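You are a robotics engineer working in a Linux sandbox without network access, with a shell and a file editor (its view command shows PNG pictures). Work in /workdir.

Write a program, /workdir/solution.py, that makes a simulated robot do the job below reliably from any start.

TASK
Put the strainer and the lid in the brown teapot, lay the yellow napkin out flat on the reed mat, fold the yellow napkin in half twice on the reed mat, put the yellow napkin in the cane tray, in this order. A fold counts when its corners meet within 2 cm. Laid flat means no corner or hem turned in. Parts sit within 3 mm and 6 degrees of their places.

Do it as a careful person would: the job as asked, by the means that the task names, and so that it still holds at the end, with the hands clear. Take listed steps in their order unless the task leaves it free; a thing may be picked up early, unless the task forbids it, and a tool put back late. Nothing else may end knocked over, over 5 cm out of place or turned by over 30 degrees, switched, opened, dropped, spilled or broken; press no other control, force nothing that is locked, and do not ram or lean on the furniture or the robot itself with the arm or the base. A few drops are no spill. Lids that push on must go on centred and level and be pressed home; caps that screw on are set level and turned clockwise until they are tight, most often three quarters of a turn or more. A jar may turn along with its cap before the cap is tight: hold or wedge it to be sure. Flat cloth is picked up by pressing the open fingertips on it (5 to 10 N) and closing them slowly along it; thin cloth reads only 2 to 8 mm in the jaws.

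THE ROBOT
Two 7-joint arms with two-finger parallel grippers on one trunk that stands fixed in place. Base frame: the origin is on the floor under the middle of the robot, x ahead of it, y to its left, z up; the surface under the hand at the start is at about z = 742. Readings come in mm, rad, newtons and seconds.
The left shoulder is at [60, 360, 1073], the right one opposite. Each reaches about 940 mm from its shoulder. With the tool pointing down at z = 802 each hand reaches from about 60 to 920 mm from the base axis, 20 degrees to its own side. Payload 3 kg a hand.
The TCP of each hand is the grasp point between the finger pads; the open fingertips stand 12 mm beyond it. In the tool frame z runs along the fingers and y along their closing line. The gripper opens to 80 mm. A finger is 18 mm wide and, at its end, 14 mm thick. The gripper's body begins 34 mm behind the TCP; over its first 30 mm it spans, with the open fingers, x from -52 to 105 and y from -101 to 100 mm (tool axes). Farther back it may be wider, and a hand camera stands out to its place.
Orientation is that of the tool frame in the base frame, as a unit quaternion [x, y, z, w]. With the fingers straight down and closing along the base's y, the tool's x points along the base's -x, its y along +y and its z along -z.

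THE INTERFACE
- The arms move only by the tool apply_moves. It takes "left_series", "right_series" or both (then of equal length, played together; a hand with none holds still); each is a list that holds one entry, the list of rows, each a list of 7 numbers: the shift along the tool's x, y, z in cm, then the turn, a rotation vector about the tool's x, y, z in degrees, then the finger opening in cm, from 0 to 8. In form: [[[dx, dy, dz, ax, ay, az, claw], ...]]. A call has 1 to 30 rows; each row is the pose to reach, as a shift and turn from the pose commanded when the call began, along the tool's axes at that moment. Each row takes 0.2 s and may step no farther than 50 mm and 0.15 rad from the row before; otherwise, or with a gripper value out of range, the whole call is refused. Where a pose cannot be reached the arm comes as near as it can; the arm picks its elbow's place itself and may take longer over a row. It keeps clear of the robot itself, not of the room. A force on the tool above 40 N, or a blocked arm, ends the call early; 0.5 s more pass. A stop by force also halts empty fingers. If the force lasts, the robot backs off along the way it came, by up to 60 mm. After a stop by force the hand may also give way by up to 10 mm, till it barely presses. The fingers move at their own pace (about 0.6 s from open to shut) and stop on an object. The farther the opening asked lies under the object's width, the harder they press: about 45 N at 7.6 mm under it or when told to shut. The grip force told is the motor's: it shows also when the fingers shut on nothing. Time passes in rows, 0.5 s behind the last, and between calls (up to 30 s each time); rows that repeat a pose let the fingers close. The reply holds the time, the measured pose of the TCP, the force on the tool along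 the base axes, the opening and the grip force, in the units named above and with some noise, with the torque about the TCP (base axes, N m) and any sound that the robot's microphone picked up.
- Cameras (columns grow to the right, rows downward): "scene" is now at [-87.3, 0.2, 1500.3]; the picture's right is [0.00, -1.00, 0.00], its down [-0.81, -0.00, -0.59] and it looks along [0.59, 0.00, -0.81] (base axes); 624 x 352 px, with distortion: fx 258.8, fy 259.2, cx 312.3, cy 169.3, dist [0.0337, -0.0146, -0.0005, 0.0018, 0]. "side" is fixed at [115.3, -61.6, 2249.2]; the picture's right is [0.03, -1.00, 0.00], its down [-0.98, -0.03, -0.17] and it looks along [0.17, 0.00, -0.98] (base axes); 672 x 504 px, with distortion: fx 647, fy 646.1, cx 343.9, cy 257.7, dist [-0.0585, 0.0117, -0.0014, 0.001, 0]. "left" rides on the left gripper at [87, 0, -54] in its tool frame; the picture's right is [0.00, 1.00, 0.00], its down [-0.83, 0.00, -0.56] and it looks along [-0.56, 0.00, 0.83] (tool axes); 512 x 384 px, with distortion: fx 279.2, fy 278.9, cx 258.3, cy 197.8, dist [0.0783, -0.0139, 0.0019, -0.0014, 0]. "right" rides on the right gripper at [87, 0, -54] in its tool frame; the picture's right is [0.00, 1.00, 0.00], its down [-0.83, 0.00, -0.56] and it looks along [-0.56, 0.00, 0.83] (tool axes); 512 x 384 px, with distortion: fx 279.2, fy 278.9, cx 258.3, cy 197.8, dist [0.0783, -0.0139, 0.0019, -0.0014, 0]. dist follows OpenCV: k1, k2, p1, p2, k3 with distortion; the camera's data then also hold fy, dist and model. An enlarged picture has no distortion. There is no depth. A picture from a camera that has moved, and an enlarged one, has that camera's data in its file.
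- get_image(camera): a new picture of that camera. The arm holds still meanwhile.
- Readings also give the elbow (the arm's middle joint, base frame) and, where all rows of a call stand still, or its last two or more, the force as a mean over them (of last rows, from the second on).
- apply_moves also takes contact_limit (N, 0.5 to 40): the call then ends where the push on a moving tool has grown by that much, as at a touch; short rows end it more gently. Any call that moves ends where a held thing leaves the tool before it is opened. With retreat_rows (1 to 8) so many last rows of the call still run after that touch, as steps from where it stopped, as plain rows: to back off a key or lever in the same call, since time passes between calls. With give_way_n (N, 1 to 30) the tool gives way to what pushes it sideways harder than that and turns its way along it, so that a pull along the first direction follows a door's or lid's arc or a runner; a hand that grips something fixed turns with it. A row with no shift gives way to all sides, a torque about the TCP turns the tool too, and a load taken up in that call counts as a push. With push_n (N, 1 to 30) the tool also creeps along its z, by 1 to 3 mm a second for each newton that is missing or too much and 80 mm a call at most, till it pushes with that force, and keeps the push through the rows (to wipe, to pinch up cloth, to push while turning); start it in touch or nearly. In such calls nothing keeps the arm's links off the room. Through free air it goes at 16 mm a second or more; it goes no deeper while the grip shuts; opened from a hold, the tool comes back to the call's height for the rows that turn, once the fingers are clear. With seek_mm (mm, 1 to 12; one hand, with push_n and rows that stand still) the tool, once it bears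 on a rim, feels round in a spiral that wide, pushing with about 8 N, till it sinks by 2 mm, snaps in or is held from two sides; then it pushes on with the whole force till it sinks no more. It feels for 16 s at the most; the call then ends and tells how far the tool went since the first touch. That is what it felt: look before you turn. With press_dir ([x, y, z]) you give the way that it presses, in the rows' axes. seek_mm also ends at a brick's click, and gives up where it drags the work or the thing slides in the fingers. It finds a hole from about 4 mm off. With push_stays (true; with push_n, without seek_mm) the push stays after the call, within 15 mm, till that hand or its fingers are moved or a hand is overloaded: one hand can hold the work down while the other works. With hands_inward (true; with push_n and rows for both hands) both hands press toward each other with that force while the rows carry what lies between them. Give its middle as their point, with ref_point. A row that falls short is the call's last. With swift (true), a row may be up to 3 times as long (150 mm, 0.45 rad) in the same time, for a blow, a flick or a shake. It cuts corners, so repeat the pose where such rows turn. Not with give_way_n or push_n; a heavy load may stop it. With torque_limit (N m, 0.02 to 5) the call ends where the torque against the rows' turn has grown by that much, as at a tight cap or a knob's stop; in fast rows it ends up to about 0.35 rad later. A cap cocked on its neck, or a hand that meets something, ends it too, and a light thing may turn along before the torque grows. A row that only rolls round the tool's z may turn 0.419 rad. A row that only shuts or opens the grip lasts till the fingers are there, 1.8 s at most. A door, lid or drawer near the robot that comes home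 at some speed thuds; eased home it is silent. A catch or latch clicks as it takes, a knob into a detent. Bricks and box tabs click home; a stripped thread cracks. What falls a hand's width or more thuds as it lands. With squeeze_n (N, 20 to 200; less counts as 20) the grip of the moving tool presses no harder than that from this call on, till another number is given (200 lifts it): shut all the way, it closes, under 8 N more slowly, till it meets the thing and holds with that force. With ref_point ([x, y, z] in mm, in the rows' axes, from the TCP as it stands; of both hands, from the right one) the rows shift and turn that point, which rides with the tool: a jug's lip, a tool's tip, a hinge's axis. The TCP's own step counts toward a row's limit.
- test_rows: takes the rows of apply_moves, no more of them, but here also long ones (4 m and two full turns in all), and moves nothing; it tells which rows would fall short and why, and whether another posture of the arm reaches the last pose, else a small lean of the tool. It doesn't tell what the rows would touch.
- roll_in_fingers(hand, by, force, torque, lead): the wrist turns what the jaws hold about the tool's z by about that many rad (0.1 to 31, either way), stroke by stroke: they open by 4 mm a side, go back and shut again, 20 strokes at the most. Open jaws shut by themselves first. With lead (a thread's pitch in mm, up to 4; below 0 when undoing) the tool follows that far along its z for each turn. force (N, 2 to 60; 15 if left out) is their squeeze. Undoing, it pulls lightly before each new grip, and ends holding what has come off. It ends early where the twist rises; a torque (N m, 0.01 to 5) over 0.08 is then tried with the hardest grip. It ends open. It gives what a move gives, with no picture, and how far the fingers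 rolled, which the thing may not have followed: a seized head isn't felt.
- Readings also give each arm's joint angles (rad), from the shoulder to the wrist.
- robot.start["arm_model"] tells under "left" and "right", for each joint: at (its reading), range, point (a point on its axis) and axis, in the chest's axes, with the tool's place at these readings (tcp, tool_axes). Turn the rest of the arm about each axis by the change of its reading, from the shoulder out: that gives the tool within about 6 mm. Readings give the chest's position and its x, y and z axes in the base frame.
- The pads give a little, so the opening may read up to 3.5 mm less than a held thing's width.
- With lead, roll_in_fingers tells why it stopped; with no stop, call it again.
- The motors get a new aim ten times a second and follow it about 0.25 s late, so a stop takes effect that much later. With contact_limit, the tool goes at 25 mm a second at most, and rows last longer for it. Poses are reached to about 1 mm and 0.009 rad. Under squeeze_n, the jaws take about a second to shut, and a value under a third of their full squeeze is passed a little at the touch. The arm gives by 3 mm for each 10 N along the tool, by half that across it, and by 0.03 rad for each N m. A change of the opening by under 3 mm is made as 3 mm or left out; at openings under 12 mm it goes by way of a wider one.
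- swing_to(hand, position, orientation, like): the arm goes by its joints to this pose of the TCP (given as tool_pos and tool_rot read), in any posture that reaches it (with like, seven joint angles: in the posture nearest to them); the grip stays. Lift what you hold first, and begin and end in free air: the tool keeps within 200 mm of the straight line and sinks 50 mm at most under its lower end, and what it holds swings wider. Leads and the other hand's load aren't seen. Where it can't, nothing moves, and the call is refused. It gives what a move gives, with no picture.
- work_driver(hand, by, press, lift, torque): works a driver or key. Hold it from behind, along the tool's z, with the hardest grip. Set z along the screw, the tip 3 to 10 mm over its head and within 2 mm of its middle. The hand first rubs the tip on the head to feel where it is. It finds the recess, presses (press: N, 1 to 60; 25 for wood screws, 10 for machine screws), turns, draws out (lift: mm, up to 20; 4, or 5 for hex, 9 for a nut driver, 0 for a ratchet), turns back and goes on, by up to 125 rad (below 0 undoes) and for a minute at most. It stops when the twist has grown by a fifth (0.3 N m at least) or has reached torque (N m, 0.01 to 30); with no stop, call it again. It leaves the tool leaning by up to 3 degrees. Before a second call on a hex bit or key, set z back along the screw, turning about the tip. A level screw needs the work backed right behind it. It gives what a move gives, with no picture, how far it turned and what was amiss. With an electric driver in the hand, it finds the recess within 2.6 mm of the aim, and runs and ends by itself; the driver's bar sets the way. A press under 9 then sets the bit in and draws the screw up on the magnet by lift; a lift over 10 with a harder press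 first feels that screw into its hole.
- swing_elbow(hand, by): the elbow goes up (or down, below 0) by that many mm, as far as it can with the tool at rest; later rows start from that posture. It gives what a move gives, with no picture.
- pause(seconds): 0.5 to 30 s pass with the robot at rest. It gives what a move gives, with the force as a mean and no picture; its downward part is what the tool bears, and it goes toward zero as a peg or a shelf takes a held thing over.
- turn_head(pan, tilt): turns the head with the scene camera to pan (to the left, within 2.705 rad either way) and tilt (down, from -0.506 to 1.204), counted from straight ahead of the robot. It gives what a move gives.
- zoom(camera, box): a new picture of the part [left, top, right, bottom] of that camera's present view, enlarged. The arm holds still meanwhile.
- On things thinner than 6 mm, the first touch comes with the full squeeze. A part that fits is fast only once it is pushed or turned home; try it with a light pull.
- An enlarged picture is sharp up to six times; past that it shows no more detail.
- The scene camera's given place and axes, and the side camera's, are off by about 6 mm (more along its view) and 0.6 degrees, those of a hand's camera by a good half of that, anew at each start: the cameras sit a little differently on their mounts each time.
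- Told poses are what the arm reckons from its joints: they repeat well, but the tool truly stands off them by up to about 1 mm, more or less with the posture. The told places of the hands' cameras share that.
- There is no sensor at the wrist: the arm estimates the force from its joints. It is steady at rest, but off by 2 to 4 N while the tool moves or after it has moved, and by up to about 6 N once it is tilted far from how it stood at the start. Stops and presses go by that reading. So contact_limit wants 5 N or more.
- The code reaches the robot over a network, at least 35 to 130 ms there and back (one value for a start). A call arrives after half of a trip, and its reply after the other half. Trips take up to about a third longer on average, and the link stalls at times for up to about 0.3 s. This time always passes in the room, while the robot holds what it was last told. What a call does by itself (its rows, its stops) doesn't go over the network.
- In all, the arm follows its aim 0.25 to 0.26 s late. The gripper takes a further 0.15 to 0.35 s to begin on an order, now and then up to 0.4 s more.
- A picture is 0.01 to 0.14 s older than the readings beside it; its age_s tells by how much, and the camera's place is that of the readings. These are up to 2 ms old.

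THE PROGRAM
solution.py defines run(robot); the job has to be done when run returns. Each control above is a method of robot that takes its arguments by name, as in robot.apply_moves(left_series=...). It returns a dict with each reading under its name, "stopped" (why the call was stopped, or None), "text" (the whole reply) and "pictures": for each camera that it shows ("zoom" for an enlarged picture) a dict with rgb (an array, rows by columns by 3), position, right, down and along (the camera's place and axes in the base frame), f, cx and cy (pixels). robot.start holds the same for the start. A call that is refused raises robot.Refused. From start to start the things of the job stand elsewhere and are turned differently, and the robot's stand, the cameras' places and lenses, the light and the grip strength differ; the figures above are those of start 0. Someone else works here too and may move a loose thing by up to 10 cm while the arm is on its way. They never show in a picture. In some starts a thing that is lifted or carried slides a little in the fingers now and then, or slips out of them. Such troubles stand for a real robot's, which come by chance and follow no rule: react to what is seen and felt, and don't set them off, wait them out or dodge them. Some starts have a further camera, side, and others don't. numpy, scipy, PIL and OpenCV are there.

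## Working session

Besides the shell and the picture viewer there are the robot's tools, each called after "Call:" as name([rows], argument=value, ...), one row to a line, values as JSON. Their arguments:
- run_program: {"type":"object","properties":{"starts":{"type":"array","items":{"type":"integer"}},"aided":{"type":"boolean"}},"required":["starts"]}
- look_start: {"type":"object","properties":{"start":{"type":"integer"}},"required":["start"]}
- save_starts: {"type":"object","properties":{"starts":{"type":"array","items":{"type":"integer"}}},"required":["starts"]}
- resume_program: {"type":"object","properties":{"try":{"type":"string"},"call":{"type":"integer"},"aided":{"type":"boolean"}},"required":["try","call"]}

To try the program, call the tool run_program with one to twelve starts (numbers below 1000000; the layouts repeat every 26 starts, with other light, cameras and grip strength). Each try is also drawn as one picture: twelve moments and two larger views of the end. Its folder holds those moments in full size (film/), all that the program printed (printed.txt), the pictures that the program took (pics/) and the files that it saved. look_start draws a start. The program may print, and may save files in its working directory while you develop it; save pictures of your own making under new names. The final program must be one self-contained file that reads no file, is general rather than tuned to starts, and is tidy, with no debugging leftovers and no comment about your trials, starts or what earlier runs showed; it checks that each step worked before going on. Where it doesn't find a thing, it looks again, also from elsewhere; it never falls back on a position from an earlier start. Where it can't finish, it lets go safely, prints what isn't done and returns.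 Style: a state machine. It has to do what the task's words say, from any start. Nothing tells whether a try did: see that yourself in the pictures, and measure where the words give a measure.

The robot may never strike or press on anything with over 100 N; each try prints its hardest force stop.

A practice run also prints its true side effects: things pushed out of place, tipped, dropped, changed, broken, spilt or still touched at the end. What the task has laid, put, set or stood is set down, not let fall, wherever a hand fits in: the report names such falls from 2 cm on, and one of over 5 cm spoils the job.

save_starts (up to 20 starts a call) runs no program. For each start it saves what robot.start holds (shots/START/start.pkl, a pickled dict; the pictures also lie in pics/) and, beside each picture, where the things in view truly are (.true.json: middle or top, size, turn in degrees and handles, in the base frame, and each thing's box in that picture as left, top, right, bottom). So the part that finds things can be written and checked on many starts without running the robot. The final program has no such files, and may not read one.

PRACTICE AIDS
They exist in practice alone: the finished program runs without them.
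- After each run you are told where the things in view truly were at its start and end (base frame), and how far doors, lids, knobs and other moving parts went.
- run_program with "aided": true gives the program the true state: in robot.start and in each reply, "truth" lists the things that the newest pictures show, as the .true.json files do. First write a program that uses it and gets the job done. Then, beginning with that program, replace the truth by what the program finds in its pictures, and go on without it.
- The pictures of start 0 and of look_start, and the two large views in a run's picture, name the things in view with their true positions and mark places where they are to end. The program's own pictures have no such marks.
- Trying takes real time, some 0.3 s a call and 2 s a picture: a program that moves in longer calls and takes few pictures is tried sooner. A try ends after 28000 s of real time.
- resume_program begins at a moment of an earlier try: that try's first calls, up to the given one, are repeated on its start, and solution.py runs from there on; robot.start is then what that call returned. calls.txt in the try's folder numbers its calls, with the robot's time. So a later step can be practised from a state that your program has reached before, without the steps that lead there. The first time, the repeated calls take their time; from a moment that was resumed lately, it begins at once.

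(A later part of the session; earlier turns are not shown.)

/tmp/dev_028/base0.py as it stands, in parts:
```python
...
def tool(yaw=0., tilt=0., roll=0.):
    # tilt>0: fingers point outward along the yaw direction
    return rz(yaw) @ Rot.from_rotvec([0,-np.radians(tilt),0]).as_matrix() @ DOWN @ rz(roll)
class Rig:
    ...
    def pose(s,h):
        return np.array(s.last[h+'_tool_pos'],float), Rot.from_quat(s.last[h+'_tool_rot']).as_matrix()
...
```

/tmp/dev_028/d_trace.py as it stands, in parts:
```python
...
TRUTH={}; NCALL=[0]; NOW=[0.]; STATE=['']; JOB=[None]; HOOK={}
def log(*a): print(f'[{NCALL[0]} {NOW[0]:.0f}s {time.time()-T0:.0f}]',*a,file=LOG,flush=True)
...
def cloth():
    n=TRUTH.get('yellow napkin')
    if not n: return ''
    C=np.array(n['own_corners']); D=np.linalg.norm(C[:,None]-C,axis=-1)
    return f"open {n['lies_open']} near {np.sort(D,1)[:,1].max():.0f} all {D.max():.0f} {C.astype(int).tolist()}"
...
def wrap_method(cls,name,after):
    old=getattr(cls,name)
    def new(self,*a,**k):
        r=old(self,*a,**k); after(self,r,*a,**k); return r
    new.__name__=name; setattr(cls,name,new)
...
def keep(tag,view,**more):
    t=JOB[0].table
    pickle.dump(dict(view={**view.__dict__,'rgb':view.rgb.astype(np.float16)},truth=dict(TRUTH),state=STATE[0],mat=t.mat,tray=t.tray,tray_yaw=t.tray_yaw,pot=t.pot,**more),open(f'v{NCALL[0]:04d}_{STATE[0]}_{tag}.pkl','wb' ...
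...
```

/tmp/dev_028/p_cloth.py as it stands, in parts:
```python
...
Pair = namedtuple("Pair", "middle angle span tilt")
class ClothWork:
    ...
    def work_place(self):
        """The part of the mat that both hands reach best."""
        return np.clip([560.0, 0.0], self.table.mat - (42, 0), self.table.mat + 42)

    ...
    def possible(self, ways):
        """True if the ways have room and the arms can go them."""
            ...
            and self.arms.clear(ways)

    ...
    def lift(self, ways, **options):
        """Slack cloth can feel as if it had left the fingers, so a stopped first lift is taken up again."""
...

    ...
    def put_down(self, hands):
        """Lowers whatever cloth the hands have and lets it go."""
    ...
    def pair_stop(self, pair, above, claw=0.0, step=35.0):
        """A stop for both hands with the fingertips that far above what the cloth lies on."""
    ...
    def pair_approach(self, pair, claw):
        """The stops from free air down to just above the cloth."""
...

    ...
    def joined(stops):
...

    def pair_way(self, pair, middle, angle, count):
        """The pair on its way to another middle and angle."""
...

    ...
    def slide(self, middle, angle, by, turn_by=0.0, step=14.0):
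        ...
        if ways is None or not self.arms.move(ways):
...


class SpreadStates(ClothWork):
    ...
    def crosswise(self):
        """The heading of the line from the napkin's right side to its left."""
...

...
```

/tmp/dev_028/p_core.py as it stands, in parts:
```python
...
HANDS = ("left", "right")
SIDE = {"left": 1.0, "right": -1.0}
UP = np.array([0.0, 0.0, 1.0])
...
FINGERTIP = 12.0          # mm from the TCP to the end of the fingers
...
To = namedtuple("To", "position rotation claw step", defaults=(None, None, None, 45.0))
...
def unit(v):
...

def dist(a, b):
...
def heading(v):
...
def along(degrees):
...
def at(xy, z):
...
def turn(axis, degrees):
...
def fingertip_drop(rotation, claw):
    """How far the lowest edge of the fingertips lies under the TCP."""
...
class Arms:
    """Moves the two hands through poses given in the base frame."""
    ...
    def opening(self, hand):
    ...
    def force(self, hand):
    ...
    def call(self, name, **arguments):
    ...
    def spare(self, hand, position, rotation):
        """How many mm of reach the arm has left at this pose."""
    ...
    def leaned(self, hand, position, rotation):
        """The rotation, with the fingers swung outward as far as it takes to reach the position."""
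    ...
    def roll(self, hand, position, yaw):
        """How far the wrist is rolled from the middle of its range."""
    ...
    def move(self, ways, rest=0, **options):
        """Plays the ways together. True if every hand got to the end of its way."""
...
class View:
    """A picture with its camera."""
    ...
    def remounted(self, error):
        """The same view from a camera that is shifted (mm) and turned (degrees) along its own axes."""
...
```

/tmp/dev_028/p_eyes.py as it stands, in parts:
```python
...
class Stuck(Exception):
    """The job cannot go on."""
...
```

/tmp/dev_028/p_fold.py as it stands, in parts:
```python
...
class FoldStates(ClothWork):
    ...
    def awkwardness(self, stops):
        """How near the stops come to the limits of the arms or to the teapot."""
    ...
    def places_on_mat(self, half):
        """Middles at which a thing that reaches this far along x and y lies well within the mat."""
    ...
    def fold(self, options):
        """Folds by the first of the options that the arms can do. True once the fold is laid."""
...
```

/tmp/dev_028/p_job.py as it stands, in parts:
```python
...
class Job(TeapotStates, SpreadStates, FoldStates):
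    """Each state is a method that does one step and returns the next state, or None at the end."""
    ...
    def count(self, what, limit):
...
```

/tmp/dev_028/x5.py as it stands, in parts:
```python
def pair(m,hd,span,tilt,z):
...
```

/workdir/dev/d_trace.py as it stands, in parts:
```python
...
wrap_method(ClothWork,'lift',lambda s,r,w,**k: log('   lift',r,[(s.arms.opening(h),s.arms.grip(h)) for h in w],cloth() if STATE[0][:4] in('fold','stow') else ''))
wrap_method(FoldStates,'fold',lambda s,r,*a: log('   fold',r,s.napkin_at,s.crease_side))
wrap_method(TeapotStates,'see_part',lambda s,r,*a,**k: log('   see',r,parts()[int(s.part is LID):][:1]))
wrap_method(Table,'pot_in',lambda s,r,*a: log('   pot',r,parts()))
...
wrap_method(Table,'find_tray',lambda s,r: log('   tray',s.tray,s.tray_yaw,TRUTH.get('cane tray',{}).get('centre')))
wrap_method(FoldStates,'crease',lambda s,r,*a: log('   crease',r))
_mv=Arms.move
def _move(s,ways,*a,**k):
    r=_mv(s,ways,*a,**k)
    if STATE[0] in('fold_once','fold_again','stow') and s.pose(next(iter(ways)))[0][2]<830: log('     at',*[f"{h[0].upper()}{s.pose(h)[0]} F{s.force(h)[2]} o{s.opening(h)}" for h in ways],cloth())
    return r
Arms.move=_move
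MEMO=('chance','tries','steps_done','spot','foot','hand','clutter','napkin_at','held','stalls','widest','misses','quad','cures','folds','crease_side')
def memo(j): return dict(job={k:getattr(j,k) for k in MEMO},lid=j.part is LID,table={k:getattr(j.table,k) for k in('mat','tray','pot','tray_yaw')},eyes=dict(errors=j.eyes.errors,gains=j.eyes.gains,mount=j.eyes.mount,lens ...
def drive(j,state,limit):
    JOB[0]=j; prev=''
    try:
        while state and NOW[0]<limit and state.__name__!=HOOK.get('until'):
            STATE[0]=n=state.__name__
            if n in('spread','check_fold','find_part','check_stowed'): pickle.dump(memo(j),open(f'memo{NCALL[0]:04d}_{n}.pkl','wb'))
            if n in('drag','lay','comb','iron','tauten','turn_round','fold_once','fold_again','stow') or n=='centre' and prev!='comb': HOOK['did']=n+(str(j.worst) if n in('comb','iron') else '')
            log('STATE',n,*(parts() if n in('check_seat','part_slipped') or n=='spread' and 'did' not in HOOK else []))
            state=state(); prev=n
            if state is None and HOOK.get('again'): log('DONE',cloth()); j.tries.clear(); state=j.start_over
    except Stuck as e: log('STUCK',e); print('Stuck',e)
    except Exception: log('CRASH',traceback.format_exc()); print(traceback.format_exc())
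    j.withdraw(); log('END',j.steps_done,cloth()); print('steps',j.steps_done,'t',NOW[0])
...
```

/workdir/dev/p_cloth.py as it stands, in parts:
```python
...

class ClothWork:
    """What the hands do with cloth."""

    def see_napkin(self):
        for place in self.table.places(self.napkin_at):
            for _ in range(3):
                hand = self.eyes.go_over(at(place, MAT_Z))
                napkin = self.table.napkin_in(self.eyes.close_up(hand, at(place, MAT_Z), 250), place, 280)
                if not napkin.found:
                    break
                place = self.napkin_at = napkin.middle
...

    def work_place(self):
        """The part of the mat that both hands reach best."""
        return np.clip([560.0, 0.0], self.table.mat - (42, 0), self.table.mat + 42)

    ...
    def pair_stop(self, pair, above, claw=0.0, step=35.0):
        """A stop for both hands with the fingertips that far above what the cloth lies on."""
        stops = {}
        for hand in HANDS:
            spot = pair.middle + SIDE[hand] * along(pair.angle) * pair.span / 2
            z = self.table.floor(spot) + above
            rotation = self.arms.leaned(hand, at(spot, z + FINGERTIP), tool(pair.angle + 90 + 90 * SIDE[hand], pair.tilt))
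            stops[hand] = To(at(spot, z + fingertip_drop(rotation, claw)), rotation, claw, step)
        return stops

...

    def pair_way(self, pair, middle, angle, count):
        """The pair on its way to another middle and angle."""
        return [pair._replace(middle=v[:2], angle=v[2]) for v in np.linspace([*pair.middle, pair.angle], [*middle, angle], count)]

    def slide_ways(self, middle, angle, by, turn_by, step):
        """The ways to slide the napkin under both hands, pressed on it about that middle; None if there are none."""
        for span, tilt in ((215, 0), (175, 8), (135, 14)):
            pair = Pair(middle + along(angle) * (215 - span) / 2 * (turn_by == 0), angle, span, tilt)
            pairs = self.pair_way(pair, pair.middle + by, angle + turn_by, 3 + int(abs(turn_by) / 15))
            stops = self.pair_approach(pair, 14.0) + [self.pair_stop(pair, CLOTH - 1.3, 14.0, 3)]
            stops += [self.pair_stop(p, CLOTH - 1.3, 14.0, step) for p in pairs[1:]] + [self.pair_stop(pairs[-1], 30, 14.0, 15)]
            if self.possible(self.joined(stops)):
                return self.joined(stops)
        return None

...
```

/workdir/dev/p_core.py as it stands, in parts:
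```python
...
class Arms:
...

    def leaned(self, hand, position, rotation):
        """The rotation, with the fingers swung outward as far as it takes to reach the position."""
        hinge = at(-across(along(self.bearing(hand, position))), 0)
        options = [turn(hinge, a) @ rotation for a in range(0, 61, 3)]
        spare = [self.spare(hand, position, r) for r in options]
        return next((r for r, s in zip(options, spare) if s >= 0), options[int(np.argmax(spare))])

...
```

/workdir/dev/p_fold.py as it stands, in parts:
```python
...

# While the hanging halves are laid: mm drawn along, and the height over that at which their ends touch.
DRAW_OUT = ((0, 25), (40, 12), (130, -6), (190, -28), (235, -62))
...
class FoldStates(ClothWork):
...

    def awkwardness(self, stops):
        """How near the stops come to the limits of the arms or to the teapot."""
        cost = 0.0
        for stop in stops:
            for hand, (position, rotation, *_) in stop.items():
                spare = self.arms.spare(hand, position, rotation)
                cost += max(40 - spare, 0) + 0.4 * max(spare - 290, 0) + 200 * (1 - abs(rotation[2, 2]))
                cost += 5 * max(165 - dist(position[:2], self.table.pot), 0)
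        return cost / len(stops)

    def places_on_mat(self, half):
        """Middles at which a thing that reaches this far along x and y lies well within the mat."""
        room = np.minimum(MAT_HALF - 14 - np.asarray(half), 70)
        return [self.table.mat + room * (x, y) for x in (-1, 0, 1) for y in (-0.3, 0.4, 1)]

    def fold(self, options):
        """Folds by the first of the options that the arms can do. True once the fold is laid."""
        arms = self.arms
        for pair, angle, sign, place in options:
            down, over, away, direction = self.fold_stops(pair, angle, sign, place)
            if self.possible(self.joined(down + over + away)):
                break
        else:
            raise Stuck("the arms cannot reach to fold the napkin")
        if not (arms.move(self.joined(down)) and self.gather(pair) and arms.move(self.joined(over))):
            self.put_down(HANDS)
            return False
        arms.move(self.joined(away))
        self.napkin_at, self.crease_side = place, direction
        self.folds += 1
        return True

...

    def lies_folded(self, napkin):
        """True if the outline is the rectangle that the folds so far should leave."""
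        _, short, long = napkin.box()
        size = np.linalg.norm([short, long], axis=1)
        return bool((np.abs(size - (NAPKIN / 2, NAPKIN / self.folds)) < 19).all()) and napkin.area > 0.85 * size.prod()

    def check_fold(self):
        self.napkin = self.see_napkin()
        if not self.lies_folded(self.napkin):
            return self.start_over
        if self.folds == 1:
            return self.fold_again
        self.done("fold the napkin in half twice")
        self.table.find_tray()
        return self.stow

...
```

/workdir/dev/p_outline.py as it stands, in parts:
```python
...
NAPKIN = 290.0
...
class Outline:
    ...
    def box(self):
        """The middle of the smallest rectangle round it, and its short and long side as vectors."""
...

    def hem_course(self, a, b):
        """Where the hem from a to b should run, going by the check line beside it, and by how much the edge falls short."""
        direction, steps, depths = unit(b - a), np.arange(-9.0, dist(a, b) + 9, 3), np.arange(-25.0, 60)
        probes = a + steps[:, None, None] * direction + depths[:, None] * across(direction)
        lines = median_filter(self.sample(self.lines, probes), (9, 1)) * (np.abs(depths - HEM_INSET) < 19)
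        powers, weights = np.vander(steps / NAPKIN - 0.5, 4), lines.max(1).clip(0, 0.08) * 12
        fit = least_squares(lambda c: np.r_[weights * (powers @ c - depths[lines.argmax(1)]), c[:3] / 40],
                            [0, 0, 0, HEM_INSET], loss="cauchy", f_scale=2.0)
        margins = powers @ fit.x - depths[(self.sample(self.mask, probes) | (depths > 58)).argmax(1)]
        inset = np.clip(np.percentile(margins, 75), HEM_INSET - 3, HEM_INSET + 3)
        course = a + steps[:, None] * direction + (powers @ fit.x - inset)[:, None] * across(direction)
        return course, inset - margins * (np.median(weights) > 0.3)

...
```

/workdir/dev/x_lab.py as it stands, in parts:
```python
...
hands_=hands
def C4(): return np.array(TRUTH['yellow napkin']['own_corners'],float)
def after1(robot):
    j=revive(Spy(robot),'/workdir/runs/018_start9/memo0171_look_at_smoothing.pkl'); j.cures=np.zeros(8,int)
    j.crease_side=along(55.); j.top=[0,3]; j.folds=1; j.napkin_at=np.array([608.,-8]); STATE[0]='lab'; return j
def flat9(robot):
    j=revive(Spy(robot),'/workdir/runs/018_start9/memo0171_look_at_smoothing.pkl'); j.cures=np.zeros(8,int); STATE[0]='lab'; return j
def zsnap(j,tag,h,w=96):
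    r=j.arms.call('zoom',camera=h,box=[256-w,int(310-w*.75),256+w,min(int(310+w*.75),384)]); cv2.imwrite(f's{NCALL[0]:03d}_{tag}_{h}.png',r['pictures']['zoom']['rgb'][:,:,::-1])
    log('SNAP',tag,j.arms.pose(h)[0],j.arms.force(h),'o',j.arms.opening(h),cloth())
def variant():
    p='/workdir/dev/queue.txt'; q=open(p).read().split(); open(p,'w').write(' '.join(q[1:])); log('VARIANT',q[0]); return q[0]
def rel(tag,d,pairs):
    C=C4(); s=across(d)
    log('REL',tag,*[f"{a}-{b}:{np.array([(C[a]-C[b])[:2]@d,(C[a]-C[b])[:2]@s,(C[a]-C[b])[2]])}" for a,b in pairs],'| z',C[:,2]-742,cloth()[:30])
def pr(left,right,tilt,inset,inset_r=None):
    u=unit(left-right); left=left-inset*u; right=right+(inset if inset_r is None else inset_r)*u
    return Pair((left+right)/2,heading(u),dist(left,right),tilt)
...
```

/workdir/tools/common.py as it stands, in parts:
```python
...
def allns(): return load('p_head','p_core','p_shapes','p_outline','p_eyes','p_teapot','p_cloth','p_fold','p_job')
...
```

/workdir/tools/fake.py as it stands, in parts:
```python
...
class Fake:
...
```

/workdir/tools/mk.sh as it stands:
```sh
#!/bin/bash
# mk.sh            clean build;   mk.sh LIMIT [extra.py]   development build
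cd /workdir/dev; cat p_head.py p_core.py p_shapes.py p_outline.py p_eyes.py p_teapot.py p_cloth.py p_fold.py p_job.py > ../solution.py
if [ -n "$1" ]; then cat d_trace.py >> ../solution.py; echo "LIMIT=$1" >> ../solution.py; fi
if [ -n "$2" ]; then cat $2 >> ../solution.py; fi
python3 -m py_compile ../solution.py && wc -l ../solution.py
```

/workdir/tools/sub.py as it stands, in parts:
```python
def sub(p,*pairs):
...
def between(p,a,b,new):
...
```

```bash
cd /workdir; cat tools/sub.py; python3 - <<'EOF'
import sys; sys.path.insert(0,'tools')
from sub import *
between('p_fold','# While the hanging halves','    def awkwardness','''PIN = 28.0                # mm of an edge that are scooped up between the fingers
FIRM = 3.0                # mm that the fingertips are aimed under the mat's top, so that both bear
# The way of the held edge over the crease: how far along and how high, in lengths of the flap.
ARC = ((0.3, 0.45), (0.65, 0.75), (1.0, 0.9), (1.35, 0.8), (1.65, 0.55), (1.9, 0.22))
SCOOP = 22.0              # mm of the packet's edge that are taken between the fingers
# The stops of a fold: down to the edge, closing on it, over to the far end, and away.
Fold = namedtuple("Fold", "down closing over away")


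def moved(pair, by):
    return pair._replace(middle=pair.middle + by)


class FoldStates(ClothWork):
    """Each fold takes the near end by its two corners and lays it on the far end."""

    def plan_fold(self, quad, inset, tilt):
        """The fold of this quad, whose corners are near right, far right, far left and near left."""
        near, far = (Pair((left + right) / 2, heading(left - right), dist(left, right) - 2 * inset, tilt)
                     for left, right in (quad[[3, 0]], quad[[2, 1]]))
        forward, height = unit(far.middle - near.middle), 4 + 2 * self.folds
        near, far = moved(near, PIN * forward), moved(far, -PIN * forward)._replace(span=near.span)
        wide, flap = PIN + 8, dist(near.middle, far.middle) / 2
        closing = [self.pair_stop(moved(near, -claw / 2 * forward), -FIRM, claw, 3) for claw in (wide, *np.linspace(wide, 0, 10), 0, 0)]
        over = [self.pair_stop(near, 5, step=3), self.pair_stop(moved(near, 8 * forward), 22, step=8)]
        over += [self.pair_stop(blend(near, far, way / 2), rise * flap, step=22) for way, rise in ARC]
        over += [self.pair_stop(far, height + 6, step=10), self.pair_stop(far, height, step=4)]
        past = moved(far, 52 * forward)
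        away = 3 * [self.pair_stop(far, height, 30.0)] + [self.pair_stop(past, height, 30.0, 9), self.pair_stop(past, 45, 30.0, 12)]
        return Fold(self.pair_approach(moved(near, -wide / 2 * forward), wide), closing, over, away)

''')
between('p_fold','    def fold(self, options)','    def lies_folded','''    def fold(self, inset, tilts):
        """One finger of each hand pins the edge while the other scoops it up; at the far end that one strokes it flat."""
        self.count("folding the napkin", 12)
        arms, quad = self.arms, self.napkin.lengthwise()
        plans = (self.plan_fold(quad, inset, tilt) for tilt in tilts)
        plan = next((p for p in plans if self.possible(self.joined(p.down + p.over + p.away))), None)
        if plan is None:
            raise Stuck("the arms cannot reach to fold the napkin")
        if arms.move(self.joined(plan.down)) and arms.move(self.joined(plan.closing)):
            self.lift(self.joined(plan.over[:2]), rest=1)
            if all(arms.opening(hand) > 0.8 for hand in HANDS) and self.carry_over(plan.over[2:]):
                arms.move(self.joined(plan.away))
                self.napkin_at = (quad.sum(0) + 2 * quad[1:3].sum(0)) / 8
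                self.crease_side = unit(quad[[0, 3]].sum(0) - quad[1:3].sum(0))
                self.folds += 1
                return self.check_fold
        self.put_down(HANDS)
        return self.check_fold if self.folds else self.spread

    def carry_over(self, stops):
        return self.arms.move(self.joined(stops), rest=1)

    def fold_once(self):
        self.folds = 0
        return self.fold(14, (0, 10))

    def turn_strip(self):
        """Slides the strip round until it points away, as far as the arms need to work side by side at its ends."""
        self.count("turning the napkin", 10)
        middle, _, long = self.napkin.box()
        angle = heading(long) % 180
        options = []
        for goal in (33, 147):
            corners = np.array([[-2, -1], [2, -1], [2, 1], [-2, 1]]) * NAPKIN / 4 @ turn(UP, (goal + 90) % 180 - 90)[:2, :2].T
            for place in self.places_on_mat(corners.max(0)):
                plan = self.plan_fold(place + corners, 21, 18)
                options.append((self.awkwardness(plan.down[-1:] + plan.away[-2:]) + 0.05 * dist(place, middle), goal, place, plan))
        for _, goal, place, plan in sorted(options, key=lambda option: option[0]):
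            if self.possible(self.joined(plan.down + plan.over + plan.away)) and self.slide(middle, angle, place - middle, goal - angle):
                self.crease_side = turn(UP, goal - angle)[:2, :2] @ self.crease_side
                return self.check_fold
        raise Stuck("the arms cannot reach to turn the napkin")

    def fold_again(self):
        return self.fold(21, (18, 24))

''')
sub('p_fold',('''        if self.folds == 1:
            return self.fold_again
''','''        if self.folds == 1:
            return self.fold_again if abs(self.crease_side[1]) > 0.7 else self.turn_strip
'''))
sub('p_cloth',('''            stops[hand] = To(at(spot, z + fingertip_drop(rotation, claw)), rotation, claw, step)''',
'''            stops[hand] = To(at(spot - FINGERTIP * rotation[:2, 2], z + fingertip_drop(rotation, claw)), rotation, claw, step)'''),
('''    def pair_way(self, pair, middle, angle, count):
        """The pair on its way to another middle and angle."""
        return [pair._replace(middle=v[:2], angle=v[2]) for v in np.linspace([*pair.middle, pair.angle], [*middle, angle], count)]

''',''),
('''            pairs = self.pair_way(pair, pair.middle + by, angle + turn_by, 3 + int(abs(turn_by) / 15))
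''','''            end = pair._replace(middle=pair.middle + by, angle=angle + turn_by)
            pairs = [blend(pair, end, share) for share in np.linspace(0, 1, 3 + int(abs(turn_by) / 15))]
'''),
('''

class ClothWork:''','''

def moved(pair, by):
    return pair._replace(middle=pair.middle + by)


def blend(first, second, share):
    return Pair(*(a + share * (b - a) for a, b in zip(first, second)))


class ClothWork:'''))
sub('p_fold',('''def moved(pair, by):
    return pair._replace(middle=pair.middle + by)


''',''))
sub('p_outline',('''    def hem_course(''','''    def lengthwise(self):
        """Its corners as near right, far right, far left and near left, with a long side leading from the first."""
        quads = [np.roll(self.quad(), k, 0) for k in range(4)]
        quad = max(quads, key=lambda q: (dist(q[0], q[1]) > 0.75 * NAPKIN, q[1, 0] - q[0, 0]))
        tips = [min((c.tip for c in self.corners), key=lambda tip: dist(tip, p), default=p) for p in quad]
        return np.array([tip if dist(tip, p) < 16 else p for tip, p in zip(tips, quad)])

    def hem_course('''))
sub('d_trace',("""wrap_method(FoldStates,'fold',lambda s,r,*a: log('   fold',r,s.napkin_at,s.crease_side))\n""","""def C4(): return np.array(TRUTH['yellow napkin']['own_corners'],float)
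def stage(tag): log('   STAGE',tag,json.dumps(dict(C=C4().tolist(),L=JOB[0].arms.pose('left')[0].tolist(),R=JOB[0].arms.pose('right')[0].tolist(),o=[JOB[0].arms.opening(h) for h in HANDS])))
def zkeep(j,tag,w=120):
    for h in HANDS:
        r=j.arms.call('zoom',camera=h,box=[256-w,max(384-int(w*1.5),0),256+w,384]); keep(tag+'_'+h,View(r['pictures']['zoom'],j.eyes.gains[h]).remounted(j.eyes.errors[h]),pose=j.arms.pose(h))
def _over(s,stops):
    stage('grip'); zkeep(s,'grip')
    for k in range(len(stops)):
        if not s.arms.move(s.joined(stops[k:k+1])): return False
        stage(f'arc{k}')
        if k==1 and s.folds: zkeep(s,'mid',255)
    zkeep(s,'end'); return True
if HOOK.get('split',True): FoldStates.carry_over=_over
wrap_method(Outline,'lengthwise',lambda s,r: (log('   QUAD',json.dumps(r.round(1).tolist())),stage('start')))
wrap_method(FoldStates,'fold',lambda s,r,*a: (stage('done'),zkeep(s,'free',200),log('   fold',r.__name__,s.napkin_at,s.crease_side)))
"""),
("""wrap_method(FoldStates,'crease',lambda s,r,*a: log('   crease',r))
_mv=Arms.move
def _move(s,ways,*a,**k):
    r=_mv(s,ways,*a,**k)
    if STATE[0] in('fold_once','fold_again','stow') and s.pose(next(iter(ways)))[0][2]<830: log('     at',*[f"{h[0].upper()}{s.pose(h)[0]} F{s.force(h)[2]} o{s.opening(h)}" for h in ways],cloth())
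    return r
Arms.move=_move
""",""),
("'fold_once','fold_again','stow') or n=='centre'","'fold_once','fold_again','turn_strip','stow') or n=='centre'"))
EOF
sed -i '/^def blend/d;/^def C4/d' dev/x_lab.py; tools/mk.sh; cat tools/smoke.py; cat tools/fake.py | head -50
```

```text
def sub(p,*pairs):
    p=f'/workdir/dev/{p}.py'; s=open(p).read()
    for a,b in pairs:
        assert s.count(a)==1,(p,a,s.count(a)); s=s.replace(a,b)
    open(p,'w').write(s)
def between(p,a,b,new):
    f=f'/workdir/dev/{p}.py'; s=open(f).read(); i=s.index(a); j=s.index(b,i) if b else len(s); open(f,'w').write(s[:i]+new+s[j:])
1528 ../solution.py
# runs each cloth state once against a fake robot on saved looks, to catch crashes
import sys; sys.path.insert(0,'/workdir/tools')
from common import *
import os,time,traceback
from fake import Fake
ns={}; os.makedirs('/tmp/fk_start0',exist_ok=True); os.chdir('/tmp/fk_start0'); open('log.txt','w')
exec(compile(open('/workdir/solution.py').read(),'solution.py','exec'),ns); Plan,Outline=ns['Plan'],ns['Outline']
for f in sum((sorted(glob.glob(f'/workdir/runs/{a}*napkin.pkl')) for a in sys.argv[2:]),[]):
    d=ld(ns,f); st=int(re.findall(r'start(\d+)',f)[0])%26; j=ns['Job'](ns['Spy'](Fake(st,[]))); ns['JOB'][0]=j; t=j.table
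    t.mat,t.tray,t.pot,t.tray_yaw=d['mat'],d['tray'],d['pot'],d['tray_yaw']; t.find_tray=lambda:None
    j.napkin=o=t.napkin_in(d['v'],d['c'],280); j.see_napkin=lambda:o; j.napkin_at=o.middle; j.crease_side=np.array([1.,0]); j.folds=1; out=[]
    for n in sys.argv[1].split(','):
        try: r=getattr(j,n)(); out.append(f'{n}>{r and r.__name__}')
        except ns['Stuck'] as e: out.append(f'{n}:{e}')
    print(f[14:],d['truth']['yellow napkin']['lies_open'],*out)
# a kinematic stand-in for the robot: catches coding slips before a real run
import sys,pickle,glob,json,os,numpy as np
from scipy.spatial.transform import Rotation
class Refused(Exception): pass
class Fake:
    Refused=Refused
    def __init__(s,start,looks):
        s.start=pickle.load(open(f'/workdir/shots/{start}/start.pkl','rb')); T={}
        for f in glob.glob(f'/workdir/shots/{start}/pics/*.true.json'):
            d=json.load(open(f))
            for t in (d if isinstance(d,list) else d.get('things',d)): T[t['name']]=t
        s.start['truth']=list(T.values()); s.r={k:v for k,v in s.start.items() if k!='pictures'}; s.looks=looks; s.k=0
    def out(s,**k): return {**s.r,'stopped':None,'text':'',**k}
    def apply_moves(s,left_series=None,right_series=None,**o):
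        for h,ser in (('left',left_series),('right',right_series)):
            if not ser: continue
            rows=np.array(ser[0]); assert len(rows)<=30; prev=np.zeros(7)
            for r in rows:
                assert np.linalg.norm(r[:3]-prev[:3])<=5.0*(3 if o.get('swift') else 1),('step',r,prev); assert 0<=r[6]<=8
                assert (Rotation.from_rotvec(prev[3:6],degrees=True).inv()*Rotation.from_rotvec(r[3:6],degrees=True)).magnitude()<=0.15*(3 if o.get('swift') else 1),('turn',r,prev); prev=r
            R=Rotation.from_quat(s.r[h+'_tool_rot']); s.r[h+'_tool_pos']=(np.array(s.r[h+'_tool_pos'])+R.apply(r[:3]*10)).tolist()
            s.r[h+'_tool_rot']=(R*Rotation.from_rotvec(r[3:6],degrees=True)).as_quat().tolist(); s.r[h+'_opening']=max(r[6]*10,2.0)
        s.r['t']=s.r['t']+0.2*len(rows)+0.6
        return s.out()
    def test_rows(s,**k): return {'text':'ok'}
    def swing_to(s,**k): return s.out()
    def pause(s,seconds): return s.out()
    def get_image(s,camera): return s.out(pictures=s.start['pictures'])
    def zoom(s,camera,box):
        if camera!='scene': s.k+=1
        v=pickle.load(open(s.looks[s.k%len(s.looks)],'rb'))['view']
        return s.out(pictures={'zoom':dict(rgb=v['rgb'],position=v['position'],right=v['axes'][0],down=v['axes'][1],along=v['axes'][2],f=v['focal'][0],cx=v['centre'][0],cy=v['centre'][1])})
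if __name__=='__main__':
    st=int(sys.argv[1]); looks=sorted(glob.glob(sys.argv[2])); os.makedirs(f'/tmp/fake_start{st}',exist_ok=True); os.chdir(f'/tmp/fake_start{st}'); open('log.txt','w')
    ns={}; exec(compile(open('/workdir/solution.py').read(),'solution.py','exec'),ns); ns['run'](Fake(st,looks))
```

```bash
cd /workdir; cat > dev/x_var.py <<'EOF'
ARCS={0:ARC,1:((0.3,0.36),(0.65,0.68),(1.0,0.86),(1.35,0.62),(1.65,0.36),(1.88,0.15)),2:((0.3,0.45),(0.65,0.8),(1.0,1.0),(1.35,0.72),(1.65,0.42),(1.88,0.17))}
V={80:0,91:1,86:2,98:0,83:1,78:2,90:0,93:1,94:2,101:0,103:2,81:1}.get(START,0); ARC=ARCS[V]; log('VARIANT',V)
EOF
tools/mk.sh 480 x_var.py; python3 tools/smoke.py fold_once,turn_strip,fold_again,check_fold '028_start77/v0[12]' 2>&1 | tail -12 | cut -c1-220; tail -3 /tmp/fk_start0/log.txt | cut -c1-200
```

```text
1631 ../solution.py
                   ~~~~~^^^^^^^^^^
  File "solution.py", line 1592, in zkeep
    r=j.arms.call('zoom',camera=h,box=[256-w,max(384-int(w*1.5),0),256+w,384]); keep(tag+'_'+h,View(r['pictures']['zoom'],j.eyes.gains[h]).remounted(j.eyes.errors[h]),pose=j.arms.pose(h))
  File "solution.py", line 111, in call
    reply = getattr(self.robot, name)(**arguments)
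  File "solution.py", line 1552, in f
    try: r=getattr(s.r,name)(**a)
           ~~~~~~~~~~~~~~~~~^^^^^
  File "/workdir/tools/fake.py", line 31, in zoom
    v=pickle.load(open(s.looks[s.k%len(s.looks)],'rb'))['view']
                               ~~~^~~~~~~~~~~~~
ZeroDivisionError: integer modulo by zero
[0 0s 0]    STAGE start {"C": [[505.0, 102.0, 741.0], [543.0, 33.0, 741.0], [682.0, 47.0, 742.0], [584.0, 124.0, 776.0]], "L": [566.4, 162.6, 1115.7], "R": [551.0, -288.3, 1021.4], "o": [80.0, 80.0]}
[4 10s 0]    lift True [(2.0, 0.0), (2.0, 0.0)] 
[4 10s 0]    STAGE grip {"C": [[505.0, 102.0, 741.0], [543.0, 33.0, 741.0], [682.0, 47.0, 742.0], [584.0, 124.0, 776.0]], "L": [553.15839479829, 138.18238697387278, 774.0], "R": [542.443003943799, 64.
```

```bash
cd /workdir; sed -i 's/Fake(st,\[\])/Fake(st,[f])/' tools/smoke.py; python3 tools/smoke.py fold_once,turn_strip,fold_again,check_fold '028_start77/v0[12]' 2>&1 | tail -8 | cut -c1-220
```

```text
           ~~~~~~~~~~~~^^
  File "solution.py", line 1405, in check_fold
    if not self.lies_folded(self.napkin):
           ~~~~~~~~~~~~~~~~^^^^^^^^^^^^^
  File "solution.py", line 1401, in lies_folded
    return bool((np.abs(size - (NAPKIN / 2, NAPKIN / self.folds)) < 19).all()) and napkin.area > 0.85 * size.prod()
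                                            ~~~~~~~^~~~~~~~~~~~
ZeroDivisionError: float division by zero
```

```bash
cd /workdir; for s in 77 53 69; do ls runs/028_start$s/*check_fold_napkin.pkl | head -2; done; python3 tools/smoke.py turn_strip,check_fold,fold_again '028_start77/v*check_fold_' '028_start69/v*check_fold_' '028_start53/v*check_fold_' 2>&1 | tail -12 | cut -c1-220;  python3 tools/smoke.py fold_once '028_start77/v*spread_' 2>&1 | tail -12 | cut -c1-220
```

```text
runs/028_start77/v0202_check_fold_napkin.pkl
runs/028_start77/v0212_check_fold_napkin.pkl
runs/028_start53/v0142_check_fold_napkin.pkl
runs/028_start53/v0152_check_fold_napkin.pkl
runs/028_start69/v0184_check_fold_napkin.pkl
runs/028_start69/v0193_check_fold_napkin.pkl
028_start77/v0202_check_fold_napkin.pkl 0.49 turn_strip>check_fold check_fold>fold_again fold_again:the arms cannot reach to fold the napkin
028_start77/v0212_check_fold_napkin.pkl 0.33 turn_strip>check_fold check_fold>start_over fold_again:the arms cannot reach to fold the napkin
028_start69/v0184_check_fold_napkin.pkl 0.5 turn_strip>check_fold check_fold>fold_again fold_again:the arms cannot reach to fold the napkin
028_start69/v0193_check_fold_napkin.pkl 0.29 turn_strip>check_fold check_fold>start_over fold_again>check_fold
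028_start53/v0142_check_fold_napkin.pkl 0.5 turn_strip>check_fold check_fold>fold_again fold_again>check_fold
028_start53/v0152_check_fold_napkin.pkl 0.25 turn_strip>check_fold check_fold>start_over fold_again>check_fold
028_start53/v0222_check_fold_napkin.pkl 0.5 turn_strip>check_fold check_fold>fold_again fold_again>check_fold
028_start53/v0232_check_fold_napkin.pkl 0.25 turn_strip>check_fold check_fold>start_over fold_again>check_fold
028_start77/v0283_spread_napkin.pkl 0.93 fold_once:the arms cannot reach to fold the napkin
028_start77/v0290_spread_napkin.pkl 0.93 fold_once:the arms cannot reach to fold the napkin
028_start77/v0298_spread_napkin.pkl 0.93 fold_once:the arms cannot reach to fold the napkin
028_start77/v0309_spread_napkin.pkl 0.94 fold_once:the arms cannot reach to fold the napkin
028_start77/v0314_spread_napkin.pkl 0.89 fold_once:the arms cannot reach to fold the napkin
028_start77/v0321_spread_napkin.pkl 0.92 fold_once:the arms cannot reach to fold the napkin
028_start77/v0327_spread_napkin.pkl 0.92 fold_once:the arms cannot reach to fold the napkin
028_start77/v0332_spread_napkin.pkl 0.94 fold_once:the arms cannot reach to fold the napkin
028_start77/v0338_spread_napkin.pkl 0.95 fold_once:the arms cannot reach to fold the napkin
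028_start77/v0345_spread_napkin.pkl 0.95 fold_once:the arms cannot reach to fold the napkin
028_start77/v0348_spread_napkin.pkl 0.95 fold_once:the arms cannot reach to fold the napkin
028_start77/v0354_spread_napkin.pkl 0.95 fold_once:the arms cannot reach to fold the napkin
```

```bash
cd /workdir; cat > tools/reach.py <<'EOF'
import sys; sys.path.insert(0,'/workdir/tools')
from common import *
from fake import Fake
ns=allns(); globals().update({k:ns[k] for k in('turn','UP','NAPKIN','Job')})
MATS=[(0,465,-20),(2,715,-120),(3,615,-120),(5,515,80),(8,615,-220),(12,565,80),(13,665,-270),(15,615,30),(20,465,-170),(23,565,-170)]
def info(j,plan):
    out=[]
    for part in (plan.closing[:1],plan.over[-1:],plan.away[-2:-1]):
        for h,(p,r,*_) in part[0].items():
            low=p[2]+min(r[2]@(x,y,-34) for x in(-52,105) for y in(-101,101))-742
            out.append(f"{h[0]} s{np.degrees(np.arcsin(r[2,1])):3.0f} t{np.degrees(np.arcsin(r[2,0])):3.0f} sp{j.arms.spare(h,p,r):4.0f} lo{low:3.0f}")
    return ' | '.join(out)
for k,x,y in MATS:
    j=Job(Fake(k,[])); t=j.table; t.mat=np.array([x,y],float); t.tray=t.mat+(-18,-350); t.pot=t.mat+(105,-350); t.tray_yaw=0
    q=j.work_place()+np.array([[-1,-1],[1,-1],[1,1],[-1,1]])*145.
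    j.folds=0; print(k,x,y,'F1',info(j,j.plan_fold(q,14,0)))
    j.folds=1; opts=[]; middle=j.work_place()+(72,0)
    for goal in (33,147):
        corners=np.array([[-2,-1],[2,-1],[2,1],[-2,1]])*NAPKIN/4@turn(UP,(goal+90)%180-90)[:2,:2].T
        for place in j.places_on_mat(corners.max(0)):
            plan=j.plan_fold(place+corners,21,18); opts.append((j.awkwardness(plan.down[-1:]+plan.away[-2:])+.05*np.linalg.norm(place-middle),goal,place-t.mat,plan))
    o=min(opts,key=lambda o:o[0]); print('    ',o[1],o[2].round(),info(j,o[3]))
EOF
python3 tools/reach.py
```

```text
0 465 -20 F1 l s  0 t  0 sp 382 lo 43 | r s  0 t  0 sp 382 lo 43 | l s  0 t  0 sp 170 lo 50 | r s  0 t  0 sp 170 lo 50 | l s  0 t  0 sp 123 lo 50 | r s  0 t  0 sp 123 lo 50
     147 [45. 66.] l s  0 t-18 sp 345 lo 11 | r s  0 t-18 sp 290 lo 11 | l s  0 t-18 sp 107 lo 20 | r s  0 t-18 sp 226 lo 20 | l s  0 t-18 sp  56 lo 20 | r s  0 t-18 sp 200 lo 20
2 715 -120 F1 l s  0 t  0 sp 208 lo 43 | r s  0 t  0 sp 273 lo 43 | l s  6 t -2 sp  11 lo 37 | r s  0 t  0 sp  36 lo 50 | l s 19 t -8 sp   7 lo  8 | r s -6 t -1 sp   6 lo 40
     33 [-45.  26.] l s  0 t-18 sp 158 lo 11 | r s  0 t-18 sp 207 lo 11 | l s  0 t-18 sp  67 lo 20 | r s -9 t-16 sp   6 lo  9 | l s  0 t-18 sp  38 lo 20 | r s-26 t-11 sp   7 lo -8
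3 615 -120 F1 l s  0 t  0 sp 287 lo 43 | r s  0 t  0 sp 363 lo 43 | l s  0 t  0 sp  80 lo 50 | r s  0 t  0 sp 132 lo 50 | l s  0 t  0 sp  33 lo 50 | r s  0 t  0 sp  82 lo 50
     33 [-45. -20.] l s  0 t-18 sp 185 lo 11 | r s  0 t-18 sp 309 lo 11 | l s  0 t-18 sp 130 lo 20 | r s  0 t-18 sp  83 lo 20 | l s  0 t-18 sp 108 lo 20 | r s  0 t-18 sp  34 lo 20
5 515 80 F1 l s  0 t  0 sp 377 lo 43 | r s  0 t  0 sp 297 lo 43 | l s  0 t  0 sp 148 lo 50 | r s  0 t  0 sp  93 lo 50 | l s  0 t  0 sp  98 lo 50 | r s  0 t  0 sp  47 lo 50
     147 [45. 66.] l s  0 t-18 sp 320 lo 11 | r s  0 t-18 sp 186 lo 11 | l s  0 t-18 sp  94 lo 20 | r s  0 t-18 sp 136 lo 20 | l s  0 t-18 sp  45 lo 20 | r s  0 t-18 sp 114 lo 20
8 615 -220 F1 l s  0 t  0 sp 221 lo 43 | r s  0 t  0 sp 387 lo 43 | l s  0 t  0 sp  31 lo 50 | r s  0 t  0 sp 147 lo 50 | l s  5 t -3 sp   8 lo 38 | r s  0 t  0 sp  96 lo 50
     33 [-45.  26.] l s  0 t-18 sp 142 lo 11 | r s  0 t-18 sp 312 lo 11 | l s  0 t-18 sp 101 lo 20 | r s  0 t-18 sp  95 lo 20 | l s  0 t-18 sp  82 lo 20 | r s  0 t-18 sp  47 lo 20
12 565 80 F1 l s  0 t  0 sp 375 lo 43 | r s  0 t  0 sp 295 lo 43 | l s  0 t  0 sp 145 lo 50 | r s  0 t  0 sp  90 lo 50 | l s  0 t  0 sp  95 lo 50 | r s  0 t  0 sp  44 lo 50
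     147 [ 0. 66.] l s  0 t-18 sp 315 lo 11 | r s  0 t-18 sp 183 lo 11 | l s  0 t-18 sp  89 lo 20 | r s  0 t-18 sp 131 lo 20 | l s  0 t-18 sp  40 lo 20 | r s  0 t-18 sp 109 lo 20
13 665 -270 F1 l s  0 t  0 sp 152 lo 43 | r s  0 t  0 sp 343 lo 43 | l s 12 t -8 sp  11 lo 14 | r s  0 t  0 sp 100 lo 50 | l s 30 t-18 sp  13 lo-28 | r s  0 t  0 sp  49 lo 50
     33 [-45.  66.] l s  0 t-18 sp 107 lo 11 | r s  0 t-18 sp 263 lo 11 | l s  0 t-18 sp  56 lo 20 | r s  0 t-18 sp  48 lo 20 | l s  0 t-18 sp  35 lo 20 | r s  0 t-18 sp   1 lo 20
15 615 30 F1 l s  0 t  0 sp 344 lo 43 | r s  0 t  0 sp 314 lo 43 | l s  0 t  0 sp 119 lo 50 | r s  0 t  0 sp  99 lo 50 | l s  0 t  0 sp  70 lo 50 | r s  0 t  0 sp  52 lo 50
     147 [-45.  66.] l s  0 t-18 sp 303 lo 11 | r s  0 t-18 sp 219 lo 11 | l s  0 t-18 sp  70 lo 20 | r s  0 t-18 sp 152 lo 20 | l s  0 t-18 sp  20 lo 20 | r s  0 t-18 sp 127 lo 20
20 465 -170 F1 l s  0 t  0 sp 299 lo 43 | r s  0 t  0 sp 436 lo 43 | l s  0 t  0 sp 113 lo 50 | r s  0 t  0 sp 205 lo 50 | l s  0 t  0 sp  69 lo 50 | r s  0 t  0 sp 155 lo 50
     33 [45. 66.] l s  0 t-18 sp 245 lo 11 | r s  0 t-18 sp 361 lo 11 | l s  0 t-18 sp 198 lo 20 | r s  0 t-18 sp 129 lo 20 | l s  0 t-18 sp 176 lo 20 | r s  0 t-18 sp  79 lo 20
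23 565 -170 F1 l s  0 t  0 sp 264 lo 43 | r s  0 t  0 sp 389 lo 43 | l s  0 t  0 sp  68 lo 50 | r s  0 t  0 sp 154 lo 50 | l s  0 t  0 sp  23 lo 50 | r s  0 t  0 sp 103 lo 50
     33 [ 0. 26.] l s  0 t-18 sp 185 lo 11 | r s  0 t-18 sp 314 lo 11 | l s  0 t-18 sp 133 lo 20 | r s  0 t-18 sp  88 lo 20 | l s  0 t-18 sp 110 lo 20 | r s  0 t-18 sp  39 lo 20
```

```bash
cd /workdir; python3 - <<'EOF'
import sys; sys.path.insert(0,'tools')
from sub import *
sub('p_core',('''    def leaned(self, hand, position, rotation):''','''    def leaned(self, hand, position, rotation, stretch=0.0):'''),
('''range(0, 61, 3)]
        spare = [self.spare(hand, position, r) for r in options]''','''range(0, 61, 3)]
        spare = [self.spare(hand, position, r) + stretch for r in options]'''))
sub('p_cloth',('''tool(pair.angle + 90 + 90 * SIDE[hand], pair.tilt))''','''tool(pair.angle + 90 + 90 * SIDE[hand], pair.tilt), 8)'''),
('''    def work_place(self):
        """The part of the mat that both hands reach best."""
        return np.clip([560.0, 0.0], self.table.mat - (42, 0), self.table.mat + 42)''',
'''    def work_place(self, room=42):
        """The part of the mat that both hands reach best, no farther than room from its middle."""
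        return np.clip([560.0, 0.0], self.table.mat - (room, 0), self.table.mat + room)'''))
sub('p_fold',('''        past = moved(far, 52 * forward)
        away = 3 * [self.pair_stop(far, height, 30.0)] + [self.pair_stop(past, height, 30.0, 9), self.pair_stop(past, 45, 30.0, 12)]''',
'''        past = moved(far, (PIN + 14) * forward)
        away = 3 * [self.pair_stop(far, height, 22.0)] + [self.pair_stop(past, height, 22.0, 9), self.pair_stop(past, 45, 22.0, 12)]'''),
('200 * (1 - abs(rotation[2, 2]))','500 * abs(rotation[2, 1])'),
('MAT_HALF - 14 - np.asarray(half)','MAT_HALF - 10 - np.asarray(half)'),
('''            raise Stuck("the arms cannot reach to fold the napkin")
        if arms''','''            return self.turn_strip if self.folds else self.draw_near
        if arms'''),
('''    def turn_strip(self):''','''    def draw_near(self):
        middle, angle = self.quad.mean(0), self.crosswise()
        if not self.slide(middle - 60 * along(angle - 90), angle, self.work_place(58) - middle, 90 - angle):
            return self.lay_again
        return self.spread

    def turn_strip(self):'''))
sub('d_trace',("'turn_strip','stow') or","'turn_strip','draw_near','stow') or"))
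EOF
sed -i 's/q=j.work_place()/q=j.work_place(58)/' tools/reach.py; python3 tools/reach.py | grep -A1 -E "^(2|13|8) "; tools/mk.sh 480 x_var.py; python3 tools/smoke.py fold_once,draw_near '028_start77/v03*spread_' 2>&1 | tail -4 | cut -c1-220
```

```text
2 715 -120 F1 l s  0 t  0 sp 230 lo 43 | r s  0 t  0 sp 283 lo 43 | l s  0 t  0 sp  11 lo 50 | r s  0 t  0 sp  48 lo 50 | l s  8 t -3 sp   3 lo 32 | r s  0 t  0 sp   7 lo 50
     33 [-49. -21.] l s  0 t-18 sp 127 lo 11 | r s  0 t-18 sp 217 lo 11 | l s  0 t-18 sp  49 lo 20 | r s  0 t-18 sp  -9 lo 20 | l s  0 t-18 sp  29 lo 20 | r s-15 t-14 sp   2 lo  5
--
8 615 -220 F1 l s  0 t  0 sp 240 lo 43 | r s  0 t  0 sp 396 lo 43 | l s  0 t  0 sp  50 lo 50 | r s  0 t  0 sp 159 lo 50 | l s  0 t  0 sp  15 lo 50 | r s  0 t  0 sp 118 lo 50
     33 [-49.  70.] l s  0 t-18 sp 179 lo 11 | r s  0 t-18 sp 314 lo 11 | l s  0 t-18 sp 128 lo 20 | r s  0 t-18 sp  89 lo 20 | l s  0 t-18 sp 111 lo 20 | r s  0 t-18 sp  50 lo 20
--
13 665 -270 F1 l s  0 t  0 sp 174 lo 43 | r s  0 t  0 sp 358 lo 43 | l s  2 t -2 sp  -5 lo 43 | r s  0 t  0 sp 116 lo 50 | l s 13 t -8 sp  -1 lo 17 | r s  0 t  0 sp  75 lo 50
     33 [-49.  70.] l s  0 t-18 sp 112 lo 11 | r s  0 t-18 sp 267 lo 11 | l s  0 t-18 sp  61 lo 20 | r s  0 t-18 sp  52 lo 20 | l s  0 t-18 sp  44 lo 20 | r s  0 t-18 sp  13 lo 20
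1637 ../solution.py
  File "solution.py", line 1378, in draw_near
    middle, angle = self.quad.mean(0), self.crosswise()
                    ^^^^^^^^^^^^^^
AttributeError: 'NoneType' object has no attribute 'mean'
```

```bash
cd /workdir; sed -i 's/j.folds=1; out=/j.quad=o.lengthwise(); j.folds=1; out=/' tools/smoke.py; python3 tools/smoke.py fold_once,draw_near '028_start77/v03*spread_' 2>&1 | tail -4 | cut -c1-220
```

```text
028_start77/v0338_spread_napkin.pkl 0.95 fold_once>draw_near draw_near>spread
028_start77/v0345_spread_napkin.pkl 0.95 fold_once>draw_near draw_near>spread
028_start77/v0348_spread_napkin.pkl 0.95 fold_once>draw_near draw_near>spread
028_start77/v0354_spread_napkin.pkl 0.95 fold_once>draw_near draw_near>spread
```

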